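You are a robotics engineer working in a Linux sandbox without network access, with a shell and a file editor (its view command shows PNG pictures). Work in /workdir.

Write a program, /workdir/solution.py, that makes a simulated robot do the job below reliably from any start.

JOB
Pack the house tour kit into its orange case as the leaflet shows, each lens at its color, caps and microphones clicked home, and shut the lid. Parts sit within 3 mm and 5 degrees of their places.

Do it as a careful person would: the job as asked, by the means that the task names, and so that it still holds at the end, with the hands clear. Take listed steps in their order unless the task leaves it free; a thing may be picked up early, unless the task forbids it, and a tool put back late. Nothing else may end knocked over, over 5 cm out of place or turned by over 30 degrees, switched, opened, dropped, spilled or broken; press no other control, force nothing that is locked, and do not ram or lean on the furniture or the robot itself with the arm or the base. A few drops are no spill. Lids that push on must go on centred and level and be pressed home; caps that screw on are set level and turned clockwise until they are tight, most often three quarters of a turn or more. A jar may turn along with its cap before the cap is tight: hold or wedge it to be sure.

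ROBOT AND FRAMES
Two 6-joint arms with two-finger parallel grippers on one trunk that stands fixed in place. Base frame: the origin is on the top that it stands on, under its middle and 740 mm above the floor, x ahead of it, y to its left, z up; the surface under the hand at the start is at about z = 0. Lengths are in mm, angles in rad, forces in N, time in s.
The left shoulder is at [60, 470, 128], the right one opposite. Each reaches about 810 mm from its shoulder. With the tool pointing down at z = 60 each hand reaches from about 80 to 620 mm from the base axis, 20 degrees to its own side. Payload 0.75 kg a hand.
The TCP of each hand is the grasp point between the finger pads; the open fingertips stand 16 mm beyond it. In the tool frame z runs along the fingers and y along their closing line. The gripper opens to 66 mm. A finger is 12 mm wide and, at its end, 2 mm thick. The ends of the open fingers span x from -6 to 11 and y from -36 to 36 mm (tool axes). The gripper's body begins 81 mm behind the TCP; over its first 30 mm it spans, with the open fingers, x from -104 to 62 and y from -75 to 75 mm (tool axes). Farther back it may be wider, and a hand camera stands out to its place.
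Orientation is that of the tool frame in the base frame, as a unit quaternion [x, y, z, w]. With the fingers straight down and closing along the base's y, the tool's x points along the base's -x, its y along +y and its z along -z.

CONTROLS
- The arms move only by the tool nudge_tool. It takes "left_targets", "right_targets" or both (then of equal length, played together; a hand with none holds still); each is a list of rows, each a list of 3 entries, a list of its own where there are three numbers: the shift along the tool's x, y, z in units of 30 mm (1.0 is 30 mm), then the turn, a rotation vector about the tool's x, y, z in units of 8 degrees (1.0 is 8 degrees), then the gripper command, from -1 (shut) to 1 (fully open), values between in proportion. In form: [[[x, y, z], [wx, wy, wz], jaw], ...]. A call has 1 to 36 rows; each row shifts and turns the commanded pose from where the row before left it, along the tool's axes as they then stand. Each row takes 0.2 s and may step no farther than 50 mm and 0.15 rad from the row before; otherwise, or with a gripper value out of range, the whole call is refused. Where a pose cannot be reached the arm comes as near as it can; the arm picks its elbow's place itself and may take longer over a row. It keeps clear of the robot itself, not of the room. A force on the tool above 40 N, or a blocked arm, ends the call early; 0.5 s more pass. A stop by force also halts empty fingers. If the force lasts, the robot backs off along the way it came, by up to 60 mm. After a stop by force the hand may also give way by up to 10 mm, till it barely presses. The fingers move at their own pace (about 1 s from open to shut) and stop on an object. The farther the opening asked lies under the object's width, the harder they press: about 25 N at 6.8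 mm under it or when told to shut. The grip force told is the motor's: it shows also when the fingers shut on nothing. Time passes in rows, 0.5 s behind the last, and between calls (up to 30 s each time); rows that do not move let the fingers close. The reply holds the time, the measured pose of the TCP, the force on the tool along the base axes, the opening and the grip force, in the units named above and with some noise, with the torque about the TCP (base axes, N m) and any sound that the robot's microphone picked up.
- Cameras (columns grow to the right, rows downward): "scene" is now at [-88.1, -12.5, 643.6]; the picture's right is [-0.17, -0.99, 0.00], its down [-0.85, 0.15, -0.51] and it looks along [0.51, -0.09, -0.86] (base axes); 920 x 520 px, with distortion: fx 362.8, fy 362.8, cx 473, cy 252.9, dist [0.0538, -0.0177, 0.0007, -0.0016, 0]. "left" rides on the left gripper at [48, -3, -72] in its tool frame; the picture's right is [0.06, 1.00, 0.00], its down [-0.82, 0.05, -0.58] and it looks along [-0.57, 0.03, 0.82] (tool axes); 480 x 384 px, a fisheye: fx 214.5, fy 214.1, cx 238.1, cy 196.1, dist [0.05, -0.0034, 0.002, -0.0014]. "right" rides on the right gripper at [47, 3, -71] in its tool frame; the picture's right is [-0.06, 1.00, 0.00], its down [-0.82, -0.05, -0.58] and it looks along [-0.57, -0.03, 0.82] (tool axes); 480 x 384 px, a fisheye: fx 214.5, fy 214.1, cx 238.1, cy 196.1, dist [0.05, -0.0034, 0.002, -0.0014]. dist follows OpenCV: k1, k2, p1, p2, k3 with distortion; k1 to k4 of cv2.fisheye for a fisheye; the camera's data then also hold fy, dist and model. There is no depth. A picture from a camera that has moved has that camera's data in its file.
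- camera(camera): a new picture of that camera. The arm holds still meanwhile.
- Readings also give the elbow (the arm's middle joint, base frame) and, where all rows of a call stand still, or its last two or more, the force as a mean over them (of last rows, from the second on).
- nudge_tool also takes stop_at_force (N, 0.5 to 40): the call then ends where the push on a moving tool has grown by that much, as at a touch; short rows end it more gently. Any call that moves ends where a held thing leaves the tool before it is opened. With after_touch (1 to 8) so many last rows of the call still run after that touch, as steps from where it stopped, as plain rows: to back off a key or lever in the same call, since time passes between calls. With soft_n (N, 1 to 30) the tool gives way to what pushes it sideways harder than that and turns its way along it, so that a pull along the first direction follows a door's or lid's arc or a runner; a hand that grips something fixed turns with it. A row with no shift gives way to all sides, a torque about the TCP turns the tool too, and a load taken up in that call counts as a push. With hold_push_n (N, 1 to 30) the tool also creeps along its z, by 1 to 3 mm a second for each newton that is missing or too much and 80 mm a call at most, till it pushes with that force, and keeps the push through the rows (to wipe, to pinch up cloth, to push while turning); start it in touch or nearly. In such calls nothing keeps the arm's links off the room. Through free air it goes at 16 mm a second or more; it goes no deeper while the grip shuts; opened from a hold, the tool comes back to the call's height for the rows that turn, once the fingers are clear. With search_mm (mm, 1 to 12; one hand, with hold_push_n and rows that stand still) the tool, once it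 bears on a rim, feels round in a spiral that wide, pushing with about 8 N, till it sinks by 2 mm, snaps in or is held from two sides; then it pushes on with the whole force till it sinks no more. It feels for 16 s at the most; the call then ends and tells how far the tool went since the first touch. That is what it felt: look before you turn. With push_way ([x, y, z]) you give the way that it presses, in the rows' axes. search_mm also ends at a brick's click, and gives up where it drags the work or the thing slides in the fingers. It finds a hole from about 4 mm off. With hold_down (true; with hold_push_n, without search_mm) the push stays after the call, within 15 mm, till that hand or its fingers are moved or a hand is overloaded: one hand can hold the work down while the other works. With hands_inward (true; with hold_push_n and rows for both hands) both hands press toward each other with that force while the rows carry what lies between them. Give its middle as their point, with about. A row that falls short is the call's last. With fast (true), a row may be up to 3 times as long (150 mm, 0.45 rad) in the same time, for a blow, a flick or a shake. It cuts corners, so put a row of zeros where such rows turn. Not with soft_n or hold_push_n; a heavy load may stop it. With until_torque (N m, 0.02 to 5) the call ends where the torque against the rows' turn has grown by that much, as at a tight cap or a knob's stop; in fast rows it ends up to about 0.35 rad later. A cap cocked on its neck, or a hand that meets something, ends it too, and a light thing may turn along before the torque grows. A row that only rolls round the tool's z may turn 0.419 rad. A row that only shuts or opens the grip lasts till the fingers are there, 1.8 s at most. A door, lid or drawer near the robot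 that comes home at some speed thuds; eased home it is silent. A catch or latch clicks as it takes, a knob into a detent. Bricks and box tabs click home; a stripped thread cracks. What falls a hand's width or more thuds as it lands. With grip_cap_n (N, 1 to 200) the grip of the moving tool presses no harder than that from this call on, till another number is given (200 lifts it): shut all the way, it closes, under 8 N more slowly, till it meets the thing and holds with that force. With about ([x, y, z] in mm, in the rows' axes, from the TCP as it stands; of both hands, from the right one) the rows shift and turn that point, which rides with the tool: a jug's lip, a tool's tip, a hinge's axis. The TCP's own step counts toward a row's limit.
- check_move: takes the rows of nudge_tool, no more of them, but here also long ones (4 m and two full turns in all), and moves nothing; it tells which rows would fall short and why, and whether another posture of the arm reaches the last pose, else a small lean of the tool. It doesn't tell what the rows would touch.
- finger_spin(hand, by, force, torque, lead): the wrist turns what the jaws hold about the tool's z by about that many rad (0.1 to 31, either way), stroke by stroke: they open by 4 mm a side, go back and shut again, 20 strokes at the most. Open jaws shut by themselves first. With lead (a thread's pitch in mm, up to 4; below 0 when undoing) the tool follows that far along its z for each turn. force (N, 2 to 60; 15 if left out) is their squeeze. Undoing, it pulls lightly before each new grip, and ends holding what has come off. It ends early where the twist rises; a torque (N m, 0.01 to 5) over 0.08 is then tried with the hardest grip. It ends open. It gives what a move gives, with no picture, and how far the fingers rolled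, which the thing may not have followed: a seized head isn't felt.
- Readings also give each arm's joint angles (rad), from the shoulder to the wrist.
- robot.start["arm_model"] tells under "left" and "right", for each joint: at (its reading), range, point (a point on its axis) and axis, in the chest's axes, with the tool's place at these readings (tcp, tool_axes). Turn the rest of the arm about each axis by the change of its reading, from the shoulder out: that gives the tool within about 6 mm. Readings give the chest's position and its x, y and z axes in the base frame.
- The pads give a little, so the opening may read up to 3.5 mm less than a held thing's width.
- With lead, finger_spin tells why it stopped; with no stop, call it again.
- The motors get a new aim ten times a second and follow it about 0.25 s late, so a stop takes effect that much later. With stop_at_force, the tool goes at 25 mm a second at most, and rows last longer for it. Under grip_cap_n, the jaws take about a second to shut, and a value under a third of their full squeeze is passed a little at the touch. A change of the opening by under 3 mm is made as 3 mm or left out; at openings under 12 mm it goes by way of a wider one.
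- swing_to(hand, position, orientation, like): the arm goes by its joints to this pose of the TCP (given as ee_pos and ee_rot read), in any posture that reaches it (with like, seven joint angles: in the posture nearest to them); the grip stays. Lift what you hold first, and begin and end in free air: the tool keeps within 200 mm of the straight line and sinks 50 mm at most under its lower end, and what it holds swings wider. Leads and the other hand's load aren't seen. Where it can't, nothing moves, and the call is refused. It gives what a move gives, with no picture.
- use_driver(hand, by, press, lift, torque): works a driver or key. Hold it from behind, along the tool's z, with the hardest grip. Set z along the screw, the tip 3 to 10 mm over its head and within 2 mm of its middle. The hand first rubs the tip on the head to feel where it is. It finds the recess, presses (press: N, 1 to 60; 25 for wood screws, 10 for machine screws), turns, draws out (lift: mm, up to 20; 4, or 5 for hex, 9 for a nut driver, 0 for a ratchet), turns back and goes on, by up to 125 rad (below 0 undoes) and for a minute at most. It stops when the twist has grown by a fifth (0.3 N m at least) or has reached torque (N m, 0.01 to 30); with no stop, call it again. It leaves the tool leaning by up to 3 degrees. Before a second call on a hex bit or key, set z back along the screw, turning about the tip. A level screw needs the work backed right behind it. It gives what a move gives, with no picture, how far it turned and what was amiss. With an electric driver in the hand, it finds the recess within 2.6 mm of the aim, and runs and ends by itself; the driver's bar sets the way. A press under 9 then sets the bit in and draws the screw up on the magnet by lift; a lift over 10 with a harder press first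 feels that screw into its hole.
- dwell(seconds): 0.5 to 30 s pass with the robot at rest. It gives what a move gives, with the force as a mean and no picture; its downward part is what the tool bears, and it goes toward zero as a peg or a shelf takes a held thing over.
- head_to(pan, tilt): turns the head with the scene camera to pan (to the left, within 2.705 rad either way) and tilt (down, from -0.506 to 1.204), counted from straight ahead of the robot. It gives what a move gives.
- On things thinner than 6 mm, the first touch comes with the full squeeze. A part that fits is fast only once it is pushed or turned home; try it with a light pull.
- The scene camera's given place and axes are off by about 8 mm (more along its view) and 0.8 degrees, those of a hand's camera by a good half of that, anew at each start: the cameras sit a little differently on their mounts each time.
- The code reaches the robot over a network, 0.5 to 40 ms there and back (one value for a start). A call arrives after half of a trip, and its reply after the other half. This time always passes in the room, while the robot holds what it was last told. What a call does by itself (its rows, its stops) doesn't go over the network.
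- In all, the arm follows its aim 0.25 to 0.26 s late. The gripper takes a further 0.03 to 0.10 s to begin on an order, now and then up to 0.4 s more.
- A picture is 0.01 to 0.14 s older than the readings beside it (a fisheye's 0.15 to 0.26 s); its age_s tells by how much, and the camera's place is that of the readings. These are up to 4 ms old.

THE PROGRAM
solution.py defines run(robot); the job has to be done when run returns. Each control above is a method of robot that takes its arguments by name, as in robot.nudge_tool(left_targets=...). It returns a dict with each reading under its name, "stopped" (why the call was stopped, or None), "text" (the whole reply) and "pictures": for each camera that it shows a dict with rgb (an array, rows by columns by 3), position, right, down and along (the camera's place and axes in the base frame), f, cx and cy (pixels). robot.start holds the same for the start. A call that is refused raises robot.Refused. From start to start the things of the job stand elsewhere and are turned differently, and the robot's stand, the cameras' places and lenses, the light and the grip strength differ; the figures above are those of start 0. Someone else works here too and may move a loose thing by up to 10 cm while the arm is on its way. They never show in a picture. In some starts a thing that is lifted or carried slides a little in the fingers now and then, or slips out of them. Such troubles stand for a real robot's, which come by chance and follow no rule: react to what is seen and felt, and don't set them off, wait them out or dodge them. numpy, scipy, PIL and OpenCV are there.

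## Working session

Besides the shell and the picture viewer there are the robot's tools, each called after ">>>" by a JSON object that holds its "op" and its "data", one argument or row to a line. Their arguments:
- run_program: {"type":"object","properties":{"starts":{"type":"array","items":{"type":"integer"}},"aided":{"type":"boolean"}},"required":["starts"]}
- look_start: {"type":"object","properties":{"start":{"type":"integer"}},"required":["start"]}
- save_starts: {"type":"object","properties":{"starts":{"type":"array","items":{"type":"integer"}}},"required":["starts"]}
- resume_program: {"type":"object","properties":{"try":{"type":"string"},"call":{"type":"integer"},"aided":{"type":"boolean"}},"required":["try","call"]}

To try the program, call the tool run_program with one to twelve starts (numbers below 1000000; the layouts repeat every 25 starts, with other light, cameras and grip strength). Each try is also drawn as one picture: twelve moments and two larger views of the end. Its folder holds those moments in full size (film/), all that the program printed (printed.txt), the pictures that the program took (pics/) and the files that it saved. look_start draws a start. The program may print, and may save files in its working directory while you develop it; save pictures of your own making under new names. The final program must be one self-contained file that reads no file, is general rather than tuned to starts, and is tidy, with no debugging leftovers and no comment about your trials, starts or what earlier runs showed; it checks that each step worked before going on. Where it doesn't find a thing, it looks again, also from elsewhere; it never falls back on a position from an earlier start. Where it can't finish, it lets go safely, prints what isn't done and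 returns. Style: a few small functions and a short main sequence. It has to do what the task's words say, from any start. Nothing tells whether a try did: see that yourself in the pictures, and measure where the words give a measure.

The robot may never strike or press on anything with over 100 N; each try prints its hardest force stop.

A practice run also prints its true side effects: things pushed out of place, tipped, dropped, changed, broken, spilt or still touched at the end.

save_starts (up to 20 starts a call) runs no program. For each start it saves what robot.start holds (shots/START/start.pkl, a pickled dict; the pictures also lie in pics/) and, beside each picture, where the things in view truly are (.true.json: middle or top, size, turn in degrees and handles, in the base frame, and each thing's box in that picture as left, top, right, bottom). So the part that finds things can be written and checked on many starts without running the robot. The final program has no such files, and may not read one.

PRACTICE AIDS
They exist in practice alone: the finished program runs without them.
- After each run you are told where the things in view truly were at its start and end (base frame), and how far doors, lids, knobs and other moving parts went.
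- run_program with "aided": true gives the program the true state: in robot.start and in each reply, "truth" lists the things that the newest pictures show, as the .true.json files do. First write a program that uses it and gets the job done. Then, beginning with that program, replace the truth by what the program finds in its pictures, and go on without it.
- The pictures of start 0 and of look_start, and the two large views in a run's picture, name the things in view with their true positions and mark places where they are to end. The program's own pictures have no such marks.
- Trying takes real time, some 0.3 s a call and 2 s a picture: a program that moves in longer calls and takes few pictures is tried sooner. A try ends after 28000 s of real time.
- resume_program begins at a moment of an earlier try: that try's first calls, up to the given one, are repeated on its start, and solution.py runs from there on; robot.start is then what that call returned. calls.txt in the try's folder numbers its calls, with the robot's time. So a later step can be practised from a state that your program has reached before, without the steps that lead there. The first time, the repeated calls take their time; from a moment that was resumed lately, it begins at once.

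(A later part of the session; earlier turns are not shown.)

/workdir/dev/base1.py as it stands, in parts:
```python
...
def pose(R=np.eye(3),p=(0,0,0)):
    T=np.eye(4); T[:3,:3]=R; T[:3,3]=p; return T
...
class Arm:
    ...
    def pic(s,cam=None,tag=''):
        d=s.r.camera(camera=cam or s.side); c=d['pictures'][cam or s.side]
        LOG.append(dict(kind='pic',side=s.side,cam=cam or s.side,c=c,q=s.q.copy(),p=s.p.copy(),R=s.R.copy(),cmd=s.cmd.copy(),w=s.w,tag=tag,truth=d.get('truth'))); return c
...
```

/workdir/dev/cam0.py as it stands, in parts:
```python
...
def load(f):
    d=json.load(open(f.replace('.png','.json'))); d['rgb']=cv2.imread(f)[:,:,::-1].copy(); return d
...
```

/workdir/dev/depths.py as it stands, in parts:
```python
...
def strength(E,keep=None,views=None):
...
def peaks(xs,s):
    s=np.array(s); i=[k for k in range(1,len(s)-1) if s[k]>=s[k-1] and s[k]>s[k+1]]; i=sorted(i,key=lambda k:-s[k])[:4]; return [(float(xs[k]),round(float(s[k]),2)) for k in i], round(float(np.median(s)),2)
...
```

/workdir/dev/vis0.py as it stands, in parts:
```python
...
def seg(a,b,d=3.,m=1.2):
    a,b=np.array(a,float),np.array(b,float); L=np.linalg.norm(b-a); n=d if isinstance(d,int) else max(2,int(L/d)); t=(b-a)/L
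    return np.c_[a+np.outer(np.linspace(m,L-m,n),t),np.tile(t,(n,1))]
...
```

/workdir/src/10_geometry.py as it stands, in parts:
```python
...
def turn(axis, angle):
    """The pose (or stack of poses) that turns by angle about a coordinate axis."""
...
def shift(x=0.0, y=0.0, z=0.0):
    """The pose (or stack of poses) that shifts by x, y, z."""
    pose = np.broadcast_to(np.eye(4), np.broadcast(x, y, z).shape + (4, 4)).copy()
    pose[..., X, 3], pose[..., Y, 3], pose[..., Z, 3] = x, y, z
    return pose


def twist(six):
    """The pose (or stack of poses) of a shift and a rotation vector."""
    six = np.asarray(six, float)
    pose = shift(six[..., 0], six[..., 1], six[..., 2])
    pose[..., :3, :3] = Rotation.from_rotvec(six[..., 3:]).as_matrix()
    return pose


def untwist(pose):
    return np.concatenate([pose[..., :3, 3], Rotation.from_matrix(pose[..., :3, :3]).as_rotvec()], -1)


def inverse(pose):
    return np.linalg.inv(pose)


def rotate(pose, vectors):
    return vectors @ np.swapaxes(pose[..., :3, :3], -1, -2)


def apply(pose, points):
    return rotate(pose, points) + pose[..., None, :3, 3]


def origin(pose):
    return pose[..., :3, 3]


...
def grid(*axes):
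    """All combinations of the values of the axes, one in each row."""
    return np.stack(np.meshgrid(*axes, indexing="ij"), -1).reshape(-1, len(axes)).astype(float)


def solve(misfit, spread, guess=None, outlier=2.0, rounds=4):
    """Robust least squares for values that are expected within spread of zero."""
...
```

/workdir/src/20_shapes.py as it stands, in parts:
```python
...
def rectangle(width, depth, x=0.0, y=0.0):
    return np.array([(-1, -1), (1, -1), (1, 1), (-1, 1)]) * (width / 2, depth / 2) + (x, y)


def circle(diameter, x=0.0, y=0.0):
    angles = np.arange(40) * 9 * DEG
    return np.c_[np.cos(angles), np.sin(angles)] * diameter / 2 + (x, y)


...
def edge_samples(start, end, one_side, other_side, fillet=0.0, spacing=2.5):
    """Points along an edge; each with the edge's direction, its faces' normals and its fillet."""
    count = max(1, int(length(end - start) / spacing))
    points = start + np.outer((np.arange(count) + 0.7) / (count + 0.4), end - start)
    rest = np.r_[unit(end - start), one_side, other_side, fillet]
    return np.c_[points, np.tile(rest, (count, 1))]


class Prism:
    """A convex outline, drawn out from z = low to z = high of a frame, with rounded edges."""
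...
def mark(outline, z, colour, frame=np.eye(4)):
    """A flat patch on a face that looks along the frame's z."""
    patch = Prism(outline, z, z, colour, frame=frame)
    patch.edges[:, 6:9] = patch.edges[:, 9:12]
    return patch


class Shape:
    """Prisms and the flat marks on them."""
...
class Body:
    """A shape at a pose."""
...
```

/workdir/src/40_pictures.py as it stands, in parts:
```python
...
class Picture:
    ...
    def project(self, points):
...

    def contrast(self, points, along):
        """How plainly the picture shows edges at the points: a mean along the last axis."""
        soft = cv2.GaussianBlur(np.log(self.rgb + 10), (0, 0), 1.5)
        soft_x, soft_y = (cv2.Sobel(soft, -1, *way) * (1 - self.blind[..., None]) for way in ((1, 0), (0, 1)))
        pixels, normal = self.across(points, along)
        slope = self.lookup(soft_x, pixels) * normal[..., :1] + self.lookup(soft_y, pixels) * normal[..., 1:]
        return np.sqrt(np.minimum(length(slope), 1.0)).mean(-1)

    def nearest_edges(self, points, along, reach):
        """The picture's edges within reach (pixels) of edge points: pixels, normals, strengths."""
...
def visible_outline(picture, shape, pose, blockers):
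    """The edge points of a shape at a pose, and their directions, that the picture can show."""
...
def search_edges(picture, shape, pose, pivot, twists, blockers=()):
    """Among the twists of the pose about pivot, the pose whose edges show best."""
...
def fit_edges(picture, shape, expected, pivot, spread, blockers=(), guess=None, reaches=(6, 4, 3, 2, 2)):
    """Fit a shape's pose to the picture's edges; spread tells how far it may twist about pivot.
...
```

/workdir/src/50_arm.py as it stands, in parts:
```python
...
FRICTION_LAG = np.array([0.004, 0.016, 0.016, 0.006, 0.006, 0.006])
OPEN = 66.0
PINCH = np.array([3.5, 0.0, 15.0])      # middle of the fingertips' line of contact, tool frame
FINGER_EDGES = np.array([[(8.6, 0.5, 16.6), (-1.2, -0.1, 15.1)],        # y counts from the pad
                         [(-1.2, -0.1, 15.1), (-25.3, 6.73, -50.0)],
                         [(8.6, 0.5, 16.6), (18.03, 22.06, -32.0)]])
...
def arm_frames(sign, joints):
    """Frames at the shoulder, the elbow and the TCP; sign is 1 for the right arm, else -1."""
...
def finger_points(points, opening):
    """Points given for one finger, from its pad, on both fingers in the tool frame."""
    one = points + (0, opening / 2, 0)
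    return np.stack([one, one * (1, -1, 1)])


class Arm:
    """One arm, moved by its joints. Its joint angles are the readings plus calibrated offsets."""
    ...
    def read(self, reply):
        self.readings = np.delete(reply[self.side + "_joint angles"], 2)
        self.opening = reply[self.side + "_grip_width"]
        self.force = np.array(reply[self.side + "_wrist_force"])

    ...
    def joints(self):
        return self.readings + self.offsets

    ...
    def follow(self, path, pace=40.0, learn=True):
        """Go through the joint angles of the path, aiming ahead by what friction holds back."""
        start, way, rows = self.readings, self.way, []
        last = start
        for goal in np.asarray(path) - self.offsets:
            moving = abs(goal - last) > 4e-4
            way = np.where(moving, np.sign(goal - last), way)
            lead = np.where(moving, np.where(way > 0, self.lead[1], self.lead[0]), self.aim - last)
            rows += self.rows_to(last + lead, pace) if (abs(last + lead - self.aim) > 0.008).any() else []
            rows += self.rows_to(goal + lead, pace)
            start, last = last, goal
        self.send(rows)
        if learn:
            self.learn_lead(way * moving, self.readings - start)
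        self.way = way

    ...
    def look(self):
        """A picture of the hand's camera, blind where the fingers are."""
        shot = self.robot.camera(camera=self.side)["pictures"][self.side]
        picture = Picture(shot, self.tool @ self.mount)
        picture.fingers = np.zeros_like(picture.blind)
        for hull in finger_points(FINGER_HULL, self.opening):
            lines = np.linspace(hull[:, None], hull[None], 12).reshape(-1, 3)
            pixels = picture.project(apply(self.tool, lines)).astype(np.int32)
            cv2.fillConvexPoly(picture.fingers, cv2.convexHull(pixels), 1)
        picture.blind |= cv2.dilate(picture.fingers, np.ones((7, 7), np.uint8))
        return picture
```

```bash
cd /workdir && python3 - <<'E'
s=open('src/50_arm.py').read()
s=s.replace('''        self.readings = np.delete(reply[self.side + "_joint angles"], 2)
''','''        """Take in a reply; the TCP's reading is the finer one and trims those of the joints."""
        angles, place = np.delete(reply[self.side + "_joint angles"], 2), reply[self.side + "_ee_pos"]
        trim = solve(lambda trim: (origin(arm_frames(self.sign, angles + trim)[2]) - place) / 0.1,
                     np.full(6, 7e-4), outlier=np.inf, rounds=1)
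        self.readings = angles + trim
''')
s=s.replace("moving = abs(goal - last) > 4e-4","moving = abs(goal - last) > LEAST_STEP")
s=s.replace("OPEN = 66.0","LEAST_STEP = np.array([4, 5, 6, 12, 12, 25]) * 1e-4\nOPEN = 66.0")
s=s.replace("        picture.blind |= cv2","        picture.fingers[340:] = 1\n        picture.blind |= cv2")
open('src/50_arm.py','w').write(s)
E
cat > src/30_kit.py <<'E'
# ---------------------------------------------------------------- the kit, as the leaflet shows it
# The case's frame: origin under its middle, x to the right, y toward the hinge.

FOAM = 36.0
HINGE = shift(0, 93, FOAM)
LID_OPEN = 105 * DEG
FACING_FRONT = turn(X, 90 * DEG)        # its z looks along -y
LENS_HOLES = {"blue": -105, "green": -50, "red": 5}

POCKETS = [
    *(circle(35, x, -48) for x in LENS_HOLES.values()),
    rectangle(73, 39, 85, -48), rectangle(67, 23, 22, 8), rectangle(35, 14, -105, 4), rectangle(35, 14, -55, 4),
    np.array([(-116.5, 37.5), (-33, 37.5), (-33, 41.2), (-3.3, 41.2),
              (-3.3, 62.8), (-33, 62.8), (-33, 66.5), (-116.5, 66.5)]),
    np.array([(65.5, 38.5), (98.3, 38.5), (98.3, 29.2), (122.2, 29.2),
              (122.2, 38.5), (124.5, 38.5), (124.5, 65.5), (65.5, 65.5)])]
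LABELS = [*(rectangle(40, 9, x, -75) for x in LENS_HOLES.values()), rectangle(40, 9, 85, -76),
          rectangle(40, 9, 22, -12), rectangle(50, 9, -80, -12)]
FOAM_TOP = Shape(*(mark(outline, FOAM, None) for outline in [rectangle(274, 174), *POCKETS, *LABELS]))
CASE = Shape(Prism(rectangle(280, 180), 0, FOAM, "orange"), mark(rectangle(274, 174), FOAM, "grey"))
LID = Shape(Prism(rectangle(280, 180, 0, -93), 0, 30, "orange"),
            Prism(rectangle(50, 14, 0, -190), 14, 26, "dark"))


def lid_pose(case_pose, angle):
    return case_pose @ HINGE @ turn(X, -np.asarray(angle))
E
cat > src/60_calibration.py <<'E'
# ---------------------------------------------------------------- calibration

DOWN = turn(Y, 180 * DEG)               # fingers down, the hand's camera toward -x
ANY_WAY = (20, 20, 15, 0.08, 0.08, 0.08)


def finger_outline(opening):
    edges = np.vstack([edge_samples(*ends, np.zeros(3), np.zeros(3), spacing=1.5) for ends in FINGER_EDGES])
    points = finger_points(edges[:, :3], opening).reshape(-1, 3)
    return points, np.vstack([edges[:, 3:6], edges[:, 3:6] * (1, -1, 1)])


class FingerView:
    """A hand camera's picture as evidence of where the camera sits on the hand."""

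    def __init__(self, picture, opening):
        self.picture = picture
        self.points, self.along = finger_outline(opening)

    def seen_from(self, mount):
        """The fingers' edge points and directions, placed as the picture would see them."""
        placed = self.picture.pose @ inverse(mount)
        return apply(placed, self.points), rotate(placed, self.along)

    def match(self, mount, reach):
        self.found, self.normal, self.strength = self.picture.nearest_edges(*self.seen_from(mount), reach)

    def gaps(self, mount):
        pixels = self.picture.project(self.seen_from(mount)[0])
        return dot(pixels - self.found, self.normal) * np.minimum(self.strength / 8, 1)


def fit_mount(views, mount):
    """The camera's pose on the hand that puts the fingers where the views show them."""
    shifts = grid(np.arange(-10, 11), np.arange(-10, 11), np.arange(-18, 19, 2))
    mounts = mount @ shift(*shifts.T)
    contrast = sum(view.picture.contrast(*(each[:, ::5] for each in view.seen_from(mounts)), masked=False)
                   for view in views)
    six = np.r_[shifts[contrast.argmax()], 0, 0, 0]
    for reach in (4, 3, 2, 2):
        for view in views:
            view.match(mount @ twist(six), reach)
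        six = solve(lambda six: np.concatenate([view.gaps(mount @ twist(six)) for view in views]),
                    (5, 5, 8, 0.006, 0.006, 0.006), six, 0.5)
    return mount @ twist(six)


def see_foam(picture, case_pose, blockers, wide):
    """The case's pose according to a picture of its foam, and how well the picture bears it out."""
    pivot = case_pose @ shift(z=FOAM)
    guess = case_pose
    if wide:
        steps = np.arange(-30, 31, 4)
        twists = grid(steps, steps, (-20, -10, 0, 10, 20), [0], [0], np.arange(-7.5, 8, 2.5) * DEG)
        guess = search_edges(picture, FOAM_TOP, case_pose, pivot, twists, blockers)
    return fit_edges(picture, FOAM_TOP, case_pose, pivot, ANY_WAY, blockers, guess, (6, 5, 4, 3, 3, 2, 2))


def adjust(arms, case, sightings):
    """Fit the joints' offsets, the cameras' mounts and the case's pose to the sightings.

    A sighting is an arm, its readings, the case's pose in the camera's frame and a FingerView.
    """
    def unpack(values):
        mounts = [arm.mount @ twist(six) for arm, six in zip(arms, values[12:24].reshape(2, 6))]
        return values[:12].reshape(2, 6), mounts, case.pose @ shift(*values[24:26]) @ turn(Z, values[26])

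    def misfit(values):
        offsets, mounts, case_pose = unpack(values)
        gaps = []
        for arm, readings, seen, fingers in sightings:
            i = arms.index(arm)
            camera = arm_frames(arm.sign, readings + offsets[i])[2] @ mounts[i]
            gaps += [untwist(inverse(case_pose) @ camera @ seen) / (0.4, 0.4, 0.6, 0.003, 0.003, 0.002),
                     fingers.gaps(mounts[i]) / 1.5]
        return np.concatenate(gaps)

    spread = np.r_[[0.01, 0.01, 0.01, 0.03, 0.03, 0.03] * 2, [1, 1, 1, 0.006, 0.006, 0.006] * 2, 20, 20, 0.05]
    values = np.r_[arms[0].offsets, arms[1].offsets, np.zeros(15)]
    for outlier in (np.inf, 3.0):
        values = solve(misfit, spread, values, outlier, 3)
    worst = abs(misfit(values)).max()
    offsets, mounts, case.pose = unpack(values)
    for arm, own_offsets, mount in zip(arms, offsets, mounts):
        arm.offsets, arm.mount = own_offsets, mount
    return worst
E
python3 - <<'E'
s=open('/workdir/src/40_pictures.py').read()
s=s.replace("def contrast(self, points, along):","def contrast(self, points, along, masked=True):")
s=s.replace("soft_x, soft_y = (cv2.Sobel(soft, -1, *way) * (1 - self.blind[..., None]) for way in ((1, 0), (0, 1)))","counted = 1 - self.blind[..., None] * masked\n        soft_x, soft_y = cv2.Sobel(soft, -1, 1, 0) * counted, cv2.Sobel(soft, -1, 0, 1) * counted")
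open('/workdir/src/40_pictures.py','w').write(s)
E
cat > dev/lib.py <<'E'
import pickle,glob,sys,time,json,os
exec(''.join(open(f).read()+'\n\n' for f in sorted(glob.glob('/workdir/src/*.py'))))
np.set_printoptions(precision=2,suppress=True,linewidth=200)
def overlay(pic,sets,s=2,crop=None,gamma=1,rot=True):
    im=cv2.resize((255*(np.clip(pic.rgb,0,255)/255)**gamma).astype(np.uint8),None,fx=s,fy=s,interpolation=cv2.INTER_CUBIC)
    for P,col in zip(sets,[(0,255,255),(255,0,255),(255,255,0),(255,0,0),(0,0,255)]*9):
        if len(P):
            for p in (pic.project(P)+.5)*s-.5:
                if abs(p).max()<1e4: cv2.circle(im,(int(p[0]*16),int(p[1]*16)),9,col,-1,cv2.LINE_AA,4)
    if crop is not None:
        c,r=crop; c=(pic.project(np.array(c,float))*s).astype(int); r=int(r*s); im=cv2.copyMakeBorder(im,2*r,2*r,2*r,2*r,0); c=np.clip(c,-r,np.array(im.shape[1::-1])-3*r); im=im[c[1]+r:c[1]+3*r,c[0]+r:c[0]+3*r]
    return im[::-1,::-1] if pic.fisheye and rot else im
def show(ims,cols=3,out='/workdir/v/a.png'):
    h=max(i.shape[0] for i in ims); w=max(i.shape[1] for i in ims); W=np.zeros((h*((len(ims)+cols-1)//cols),w*cols,3),np.uint8)
    for k,i in enumerate(ims):
        if i.ndim==2: i=np.dstack([i]*3)
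        W[k//cols*h:k//cols*h+i.shape[0],k%cols*w:k%cols*w+i.shape[1]]=np.clip(i,0,255)
    cv2.imwrite(out,W[...,::-1])
E
cat > /tmp/t.py <<'E'
exec(open('/workdir/dev/lib.py').read())
L=[l for l in pickle.load(open('/workdir/runs/006_start0/log.pkl','rb')) if l['kind']=='pic' and l['tag']=='foam']
L=[l for i,l in enumerate(L) if i>9]
d=pickle.load(open('/workdir/shots/0/start.pkl','rb'))
class R:
    start=d
    def camera(s,camera): return {'pictures':{camera:s.c}}
r=R(); arms=[Arm(r,'left'),Arm(r,'right')]; case=Body('case',CASE,shift(265,-60)@turn(Z,-88*DEG)); S=[]
for a in arms:
    t=time.time(); ls=[l for l in L if l['side']==a.side][:6]; V=[]
    for l in ls:
        r.c=l['c']; a.readings=l['q']; a.opening=l['w']; V.append(FingerView(a.look(),l['w']))
    m=fit_mount(V[:3],a.mount); print(untwist(inverse(a.mount)@m)*[1,1,1,57,57,57],time.time()-t); a.mount=m
    for k,l in enumerate(ls):
        t=time.time(); r.c=l['c']; a.readings=l['q']; p=a.look(); T,g=see_foam(p,case.pose,[],k<2); v=FingerView(p,l['w']); v.match(a.mount,2)
        S.append((a,a.readings,inverse(p.pose)@T,v)); e=untwist(inverse(case.pose)@T)*[1,1,1,57,57,57]; w=adjust(arms,case,S); print(a.side,e,round(g,2),round(w,1),a.offsets/DEG,origin(case.pose),round(time.time()-t,1))
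    print(untwist(inverse(m)@a.mount)*[1,1,1,57,57,57])
E
python3 /tmp/t.py
```

```text
[ 6.16  1.26  3.4  -0.01  0.52  0.02] 0.37250757217407227
left [ 0.17 -7.04  4.3  -0.07 -0.24 -1.44] 0.73 1.3 [-0.08  0.34  0.18 -0.13 -0.39  0.32] [260.03 -59.91   0.  ] 0.4
left [-0.64  2.52 -1.83 -0.72  2.15  1.65] 0.5 7.9 [ 0.1   0.04  0.58 -0.68 -1.43  1.43] [264.19 -61.61   0.  ] 0.3
left [-1.19  1.15 -2.24 -0.15  0.23 -0.9 ] 0.79 13.5 [-0.03  0.41 -0.16 -0.78 -1.3   0.92] [266.71 -63.64   0.  ] 0.1
left [-2.01  0.3  -0.88  0.51  0.26 -0.08] 0.71 13.8 [ 0.01  0.37 -0.16 -0.51 -1.21  1.42] [265.63 -63.15   0.  ] 0.1
left [-1.36  1.2   1.14  0.4  -0.12  0.13] 0.76 13.5 [ 0.03  0.29  0.02 -0.39 -1.15  2.05] [265.36 -61.64   0.  ] 0.2
left [-0.77  1.13  0.96  0.65  0.01  0.33] 0.7 13.1 [ 0.    0.27  0.1  -0.25 -1.13  1.98] [264.92 -61.2    0.  ] 0.2
[-0.1  -0.3   0.04 -0.22  0.04 -0.04]
[  1.52   0.87 -12.35  -0.03  -0.5    0.29] 0.2620255947113037
right [-2.58 -9.13 -1.06  2.55  1.66 -1.21] 0.69 13.1 [-0.54  0.26 -0.6   1.52  2.6   0.15] [245.96 -68.57   0.  ] 0.5
right [ 0.85 -0.46  2.49 -1.26 -0.05 -0.01] 0.76 13.1 [-0.26  0.32 -0.42  0.81  1.85  0.14] [249.17 -67.42   0.  ] 0.5
right [-0.41  1.51  2.06  0.84  0.11 -0.01] 0.73 13.1 [-0.37  0.44 -0.39  1.23  2.13  0.16] [247.35 -68.08   0.  ] 0.3
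right [-0.56 -2.97 -1.42 -1.79  1.05  0.1 ] 0.75 13.1 [-0.02  0.48 -0.55  0.44  2.17  0.57] [248.7  -67.84   0.  ] 0.3
right [-0.08  0.92  0.58  0.1  -0.99 -0.19] 0.77 13.1 [-0.12  0.37 -0.34  0.52  1.97  0.17] [249.19 -67.8    0.  ] 0.3
right [ 2.02  0.25 -3.67 -1.97  0.7  -0.16] 0.74 13.1 [-0.08  0.78 -1.01  0.11  2.23 -0.12] [252.02 -66.75   0.  ] 0.4
[ 0.16 -0.25  0.03 -0.16 -0.08  0.02]
```

```bash
cd /workdir && python3 dev/kin_fit.py | head -4; cat >> /tmp/t.py <<'E'
for a,q,seen,v in S: print(a.side,q,untwist(inverse(case.pose)@arm_frames(a.sign,q+a.offsets)[2]@a.mount@seen)*[1,1,1,57,57,57])
v,LL,Ts,masks=pickle.load(open('/workdir/dev/ba0.pkl','rb'))
for a,q,seen,v in S:
    i=[k for k,l in enumerate(LL) if np.allclose(l['q'],q)][0]; print(i,untwist(inverse(Ts[i])@seen)*[1,1,1,57,57,57])
E
python3 /tmp/t.py | tail -24
```

```text
off rms [0.29 0.37 0.47 0.1  0.11 0.07]
 R [ 0.01  0.45 -0.46 -1.6   1.09  0.31] [  1.18   0.69 -13.11] [-0.14 -0.19 -0.13] 
 L [ 1.11  0.34  0.02 -1.17 -1.84  2.64] [6.29 1.37 4.19] [-0.15  0.36  0.04] 
 case [257.13 -65.15  -1.56 260.2  -66.87  -1.53] flex [0. 0. 0. 0. 0. 0.] sign [0. 0. 0. 0. 0. 0.]
left [1.1  0.58 1.06 0.22 1.62 1.1 ] [ 1.33 -0.09  1.06  0.71 -0.28 -0.09]
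left [ 1.31  0.78  0.85 -0.    1.51  1.31] [ 0.07 -1.53 -0.43 -0.22  1.3   1.49]
left [ 1.28  0.51  1.36 -0.    1.28  1.28] [-0.28  1.17 -1.85 -0.21  0.17 -0.08]
left [ 1.21  0.53  1.07 -0.01  1.55  0.16] [ 0.09 -0.52 -1.01  0.06 -0.02 -0.16]
left [ 1.22  0.61  0.92 -0.01  1.61 -0.53] [-0.25  0.13  0.54  0.05 -0.21  0.01]
left [ 1.22  0.62  0.92 -0.01  1.61 -1.57] [-0.46  0.53  0.7   0.42 -0.09  0.26]
right [1.15 0.33 1.4  0.   1.42 0.11] [-0.45  0.63 -1.98  1.71  0.05  0.04]
right [ 1.15  0.33  1.41 -0.    1.42 -0.59] [ 0.   -0.47  0.65  0.1  -0.05  0.03]
right [ 1.15  0.32  1.42 -0.    1.41 -1.63] [ 0.26  0.2   1.5   0.88 -0.3   0.02]
right [ 1.17  0.31  1.43 -0.    1.41  2.22] [-0.07 -1.83 -0.56 -0.51  0.62  0.17]
right [ 1.09  0.12  1.69 -0.    1.33  2.74] [-0.27 -0.03  0.92  0.37 -1.02 -0.11]
right [ 1.22  0.12  1.79 -0.09  0.94  1.25] [ 1.11  0.33 -2.72 -1.5   0.52 -0.11]
18 [ 0.33  1.07  1.22  1.87 -0.66  0.02]
19 [ 0.45 -0.9   0.79  1.    0.58  1.5 ]
20 [ 0.6  -0.45  0.87  0.56 -0.49 -0.35]
21 [ 0.46  0.56  0.48  1.03 -0.56 -0.11]
22 [ 0.07  0.62  1.07  0.96 -0.46  0.02]
23 [-0.23  1.14  1.9   1.37 -0.25  0.15]
10 [-0.18  2.57 -1.48  3.66  0.14 -0.07]
11 [ 0.36  1.12  2.23  1.95  0.01 -0.02]
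12 [ 0.41  1.99  2.24  2.64 -0.18 -0.12]
13 [-0.47  0.82  0.7   1.52  0.68  0.09]
14 [ 0.8   1.4   1.16  2.24 -1.05 -0.11]
15 [-0.53  0.49 -0.08  0.51  0.81  0.27]
```

```bash
cd /workdir && cat > /tmp/t2.py <<'E'
exec(open('/workdir/dev/lib.py').read())
sys.path.insert(0,'/workdir/dev'); import foam_ba
v,LL,Ts,masks=pickle.load(open('/workdir/dev/ba0.pkl','rb'))
print({k:round(float(x),2) for k,x in zip(foam_ba.N,v)})
d=pickle.load(open('/workdir/shots/0/start.pkl','rb'))
class R:
    start=d
    def camera(s,camera): return {'pictures':{camera:s.c}}
r=R(); a=Arm(r,'right'); a.mount=a.mount@shift(1.2,.7,-13); ims=[]
for i in (10,12):
    l=LL[i]; r.c=l['c']; a.readings=l['q']; p=a.look(); T0=p.pose@Ts[i]; T,g=see_foam(p,T0,[],False); print(untwist(inverse(T0)@T)*[1,1,1,57,57,57],g)
    ims.append(overlay(p,[visible_outline(p,FOAM_TOP,T0,[])[0]],3)[500:,200:1300])
show(ims,1)
E
python3 /tmp/t2.py
```

```text
{'lx0': -105.33, 'lx1': -50.11, 'lx2': 5.13, 'ly': -48.12, 'lr': 17.53, 'cx': 85.38, 'cy': -48.16, 'cw': 73.32, 'ch': 39.24, 'gx': 22.28, 'gy': 8.11, 'gw': 67.17, 'gh': 23.15, 'bx0': -105.33, 'bx1': -55.04, 'by': 4.14, 'bw': 35.21, 'bh': 14.11, 't0': -116.96, 't1': -33.21, 't2': -3.27, 'ty': 52.34, 'th': 29.25, 'tn': 21.71, 'k0': 65.88, 'k1': 125.13, 'ky1': 65.78, 'ky0': 38.61, 'n0': 98.63, 'n1': 122.61, 'ny': 29.27, 'ax0': -105.61, 'ax1': -50.24, 'ax2': 5.04, 'ay': -75.14, 'aw': 40.13, 'ah': 9.1, 'mx': 85.41, 'my': -76.06, 'mw': 40.03, 'mh': 9.1, 'Lx': 22.17, 'Ly': -11.78, 'Lw': 39.93, 'Lh': 9.25, 'Bx': -80.36, 'By': -11.92, 'Bw': 50.17, 'Bh': 9.03, 'Tx': -66.07, 'Ty': 75.67, 'Tw': 31.75, 'Th': 9.0, 'Kx': 95.59, 'Ky': 74.74, 'Kw': 49.93, 'Kh': 9.49, 'iw': 279.84, 'ih': 179.99, 'zr': 36.0}
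[-0.19  2.58 -1.48  3.66  0.15 -0.07] 0.6921348314606741
[-0.16  0.36  1.43  0.16  0.8  -0.07] 0.7652838427947598
```

View /workdir/v/a.png

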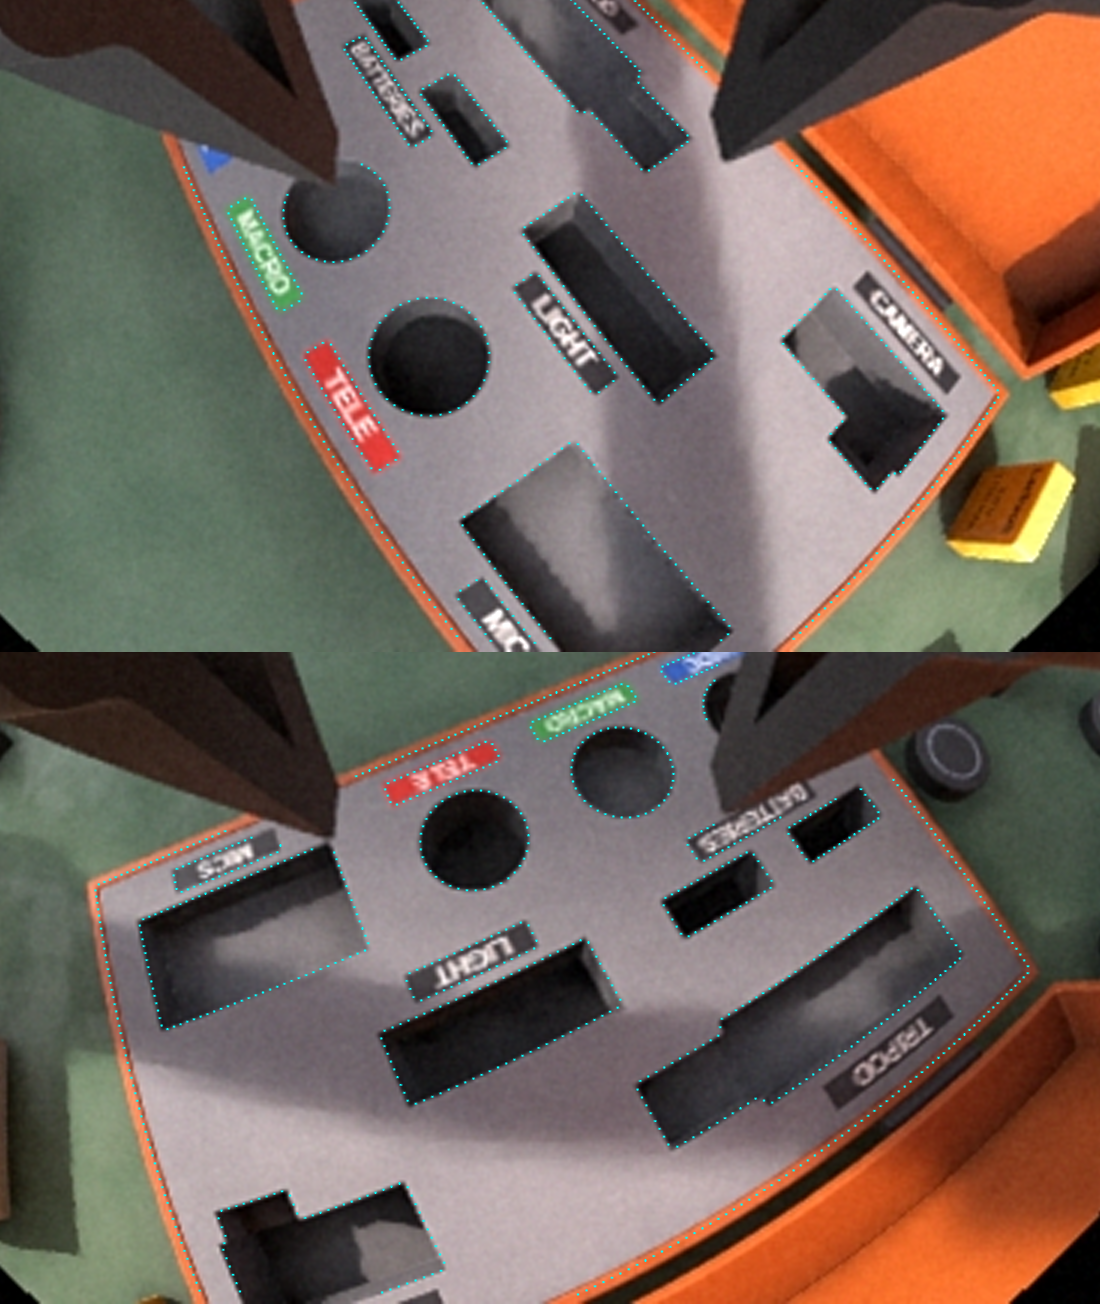

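```bash
cd /workdir && cat > /tmp/t3.py <<'E'
import sys; sys.path.insert(0,'/workdir/dev')
from depths import *
xs=np.arange(-4,6,.2)
for z in (35,36,37):
  print('z',z,'x',peaks(xs.round(1),[strength(np.vstack([seg([s*(140+d),-80,z],[s*(140+d),80,z]) for s in (-1,1)])) for d in xs]),'front',peaks(xs.round(1),[strength(seg([-130,-90-d,z],[130,-90-d,z])) for d in xs]),'back',peaks(xs.round(1),[strength(seg([-130,90+d,z],[130,90+d,z])) for d in xs]))
xs=np.arange(-110,-20,.25)
print(peaks(xs,[strength(seg([x,72,36],[x,79,36],6)) for x in xs]))
xs=np.arange(68,84,.25)
print(peaks(xs,[strength(seg([-80,x,36],[-40,x,36],16)) for x in xs]))
E
python3 /tmp/t3.py
sed -i 's/\[rectangle(274, 174), \*POCKETS/[rectangle(280, 180), *POCKETS/; s/rectangle(50, 9, -80, -12)\]/rectangle(50, 9, -80, -12), rectangle(50, 9, 95, 74.5),\n          rectangle(50, 9, -60, 75.5)]/; s/Prism(rectangle(280, 180), 0, FOAM, "orange"), mark(rectangle(274, 174)/Prism(rectangle(286, 186), 0, FOAM, "orange"), mark(rectangle(280, 180)/; s/Prism(rectangle(280, 180, 0, -93), 0, 30/Prism(rectangle(286, 186, 0, -93), 0, 30/' src/30_kit.py; python3 /tmp/t.py
```

```text
z 35 x ([(0.4, 1.49)], 1.12) front ([(0.2, 1.16)], 0.81) back ([(0.4, 1.81), (-3.4, 1.34)], 1.34)
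z 36 x ([(-0.2, 1.5)], 1.08) front ([(-0.2, 1.17)], 0.81) back ([(-0.2, 1.82)], 1.38)
z 37 x ([(-0.8, 1.49)], 1.08) front ([(-0.2, 1.14)], 0.8) back ([(-1.0, 1.8)], 1.41)
([(-89.75, 1.91), (-100.0, 1.8), (-50.25, 1.77), (-59.25, 1.66)], 0.54)
([(79.0, 1.03), (70.5, 1.01), (72.75, 0.97), (80.75, 0.96)], 0.91)
[ 6.16  1.26  3.4  -0.01  0.52  0.02] 0.29254913330078125
left [-0.28 -8.14  3.47 -1.93  0.35 -1.48] 0.88 1.3 [-0.02  0.26  0.09 -1.53 -1.53  0.19] [268.65 -62.45   0.  ] 0.4
left [ 1.09  2.14  0.68 -0.08  0.68  0.02] 0.91 1.3 [ 0.05  0.37 -0.03 -1.42 -1.97  1.43] [270.21 -64.81   0.  ] 0.3
left [-0.34 -1.44  0.74 -0.14 -0.03 -0.2 ] 0.93 1.9 [ 0.01  0.48 -0.22 -1.37 -1.83  1.76] [270.25 -64.43   0.  ] 0.1
left [-0.91  1.13 -0.45  0.16  0.2  -0.06] 0.9 2.2 [ 0.    0.45 -0.19 -1.23 -1.78  1.86] [270.12 -64.14   0.  ] 0.1
left [-0.59  1.48  0.45  0.12 -0.12  0.1 ] 0.88 2.4 [ 0.01  0.41 -0.1  -1.18 -1.75  2.03] [270.1  -63.54   0.  ] 0.2
left [-0.32  0.98 -0.44 -0.   -0.12  0.17] 0.92 2.7 [ 0.01  0.39 -0.08 -1.16 -1.72  2.1 ] [270.24 -63.27   0.  ] 0.2
[ 0.05 -0.34  0.11 -0.24 -0.06 -0.05]
[  1.52   0.87 -12.35  -0.03  -0.5    0.29] 0.2525758743286133
right [ -4.57 -16.92   0.82  -1.16   1.63  -1.12] 0.91 2.7 [-0.05  0.32 -0.25 -1.74  0.68 -0.02] [261.6  -66.88   0.  ] 0.5
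right [ 0.16  0.72 -1.03  0.26  0.04 -0.05] 0.91 2.7 [ 0.    0.29 -0.31 -1.64  0.92  0.09] [260.72 -67.26   0.  ] 0.5
right [-0.14  0.49  0.24  0.29  0.1   0.06] 0.91 2.7 [ 0.03  0.32 -0.33 -1.61  1.05  0.23] [260.23 -67.48   0.  ] 0.3
right [ 0.02 -1.13  0.04 -0.25  0.02 -0.04] 0.9 2.7 [ 0.06  0.32 -0.32 -1.71  1.03  0.29] [260.27 -67.48   0.  ] 0.3
right [-0.14  0.42  0.42  0.1   0.13 -0.02] 0.94 2.7 [ 0.04  0.32 -0.31 -1.7   1.04  0.14] [260.39 -67.62   0.  ] 0.3
right [ 0.37 -0.55 -0.32 -0.19  0.09  0.01] 0.88 2.6 [-0.08  0.49 -0.56 -1.73  1.12 -0.19] [261.56 -67.21   0.  ] 0.3
[-0.   -0.24  0.02 -0.16  0.01  0.03]
left [1.1  0.58 1.06 0.22 1.62 1.1 ] [ 0.39  0.18 -0.15 -0.03  0.02 -0.01]
left [ 1.31  0.78  0.85 -0.    1.51  1.31] [ 0.1  -1.02  0.   -0.2   0.23  0.02]
left [ 1.28  0.51  1.36 -0.    1.28  1.28] [-0.16 -1.04  0.63 -0.19  0.01 -0.1 ]
left [ 1.21  0.53  1.07 -0.01  1.55  0.16] [-0.03  0.06 -0.31 -0.05  0.03 -0.11]
left [ 1.22  0.61  0.92 -0.01  1.61 -0.53] [-0.23  0.69  0.41 -0.01 -0.16  0.04]
left [ 1.22  0.62  0.92 -0.01  1.61 -1.57] [-0.2   0.63 -0.36 -0.04 -0.17  0.14]
right [1.15 0.33 1.4  0.   1.42 0.11] [-0.1   0.05  0.29 -0.04  0.08  0.03]
right [ 1.15  0.33  1.41 -0.    1.42 -0.59] [-0.03  0.28 -0.75  0.01  0.03 -0.03]
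right [ 1.15  0.32  1.42 -0.    1.41 -1.63] [ 0.2   0.24  0.01  0.12 -0.07  0.06]
right [ 1.17  0.31  1.43 -0.    1.41  2.22] [ 0.03 -0.47  0.02 -0.06 -0.05 -0.02]
right [ 1.09  0.12  1.69 -0.    1.33  2.74] [-0.13  0.03  0.43  0.08  0.07 -0.01]
right [ 1.22  0.12  1.79 -0.09  0.94  1.25] [ 0.17 -0.21 -0.09 -0.08  0.03 -0.01]
18 [-0.08 -0.02  0.35  0.   -0.09 -0.02]
19 [ 0.09 -0.22  0.23 -0.03  0.07  0.05]
20 [ 0.12 -2.03  1.7  -0.44 -0.13 -0.12]
21 [-0.1  -0.1   0.39 -0.08 -0.11 -0.06]
22 [-0.18  0.03  0.39 -0.07 -0.05 -0.02]
23 [ 0.01  0.07  0.35 -0.09 -0.06 -0.03]
10 [ 0.17 -0.05  0.35 -0.06  0.07 -0.01]
11 [ 0.23 -0.01  0.4  -0.1   0.03 -0.01]
12 [ 0.11  0.07  0.26 -0.13  0.06 -0.03]
13 [-0.02 -0.09  0.49 -0.12 -0.13 -0.07]
14 [ 0.14  0.03  0.32 -0.14  0.08 -0.07]
15 [ 0.11 -0.17  0.32 -0.02  0.02  0.01]
```

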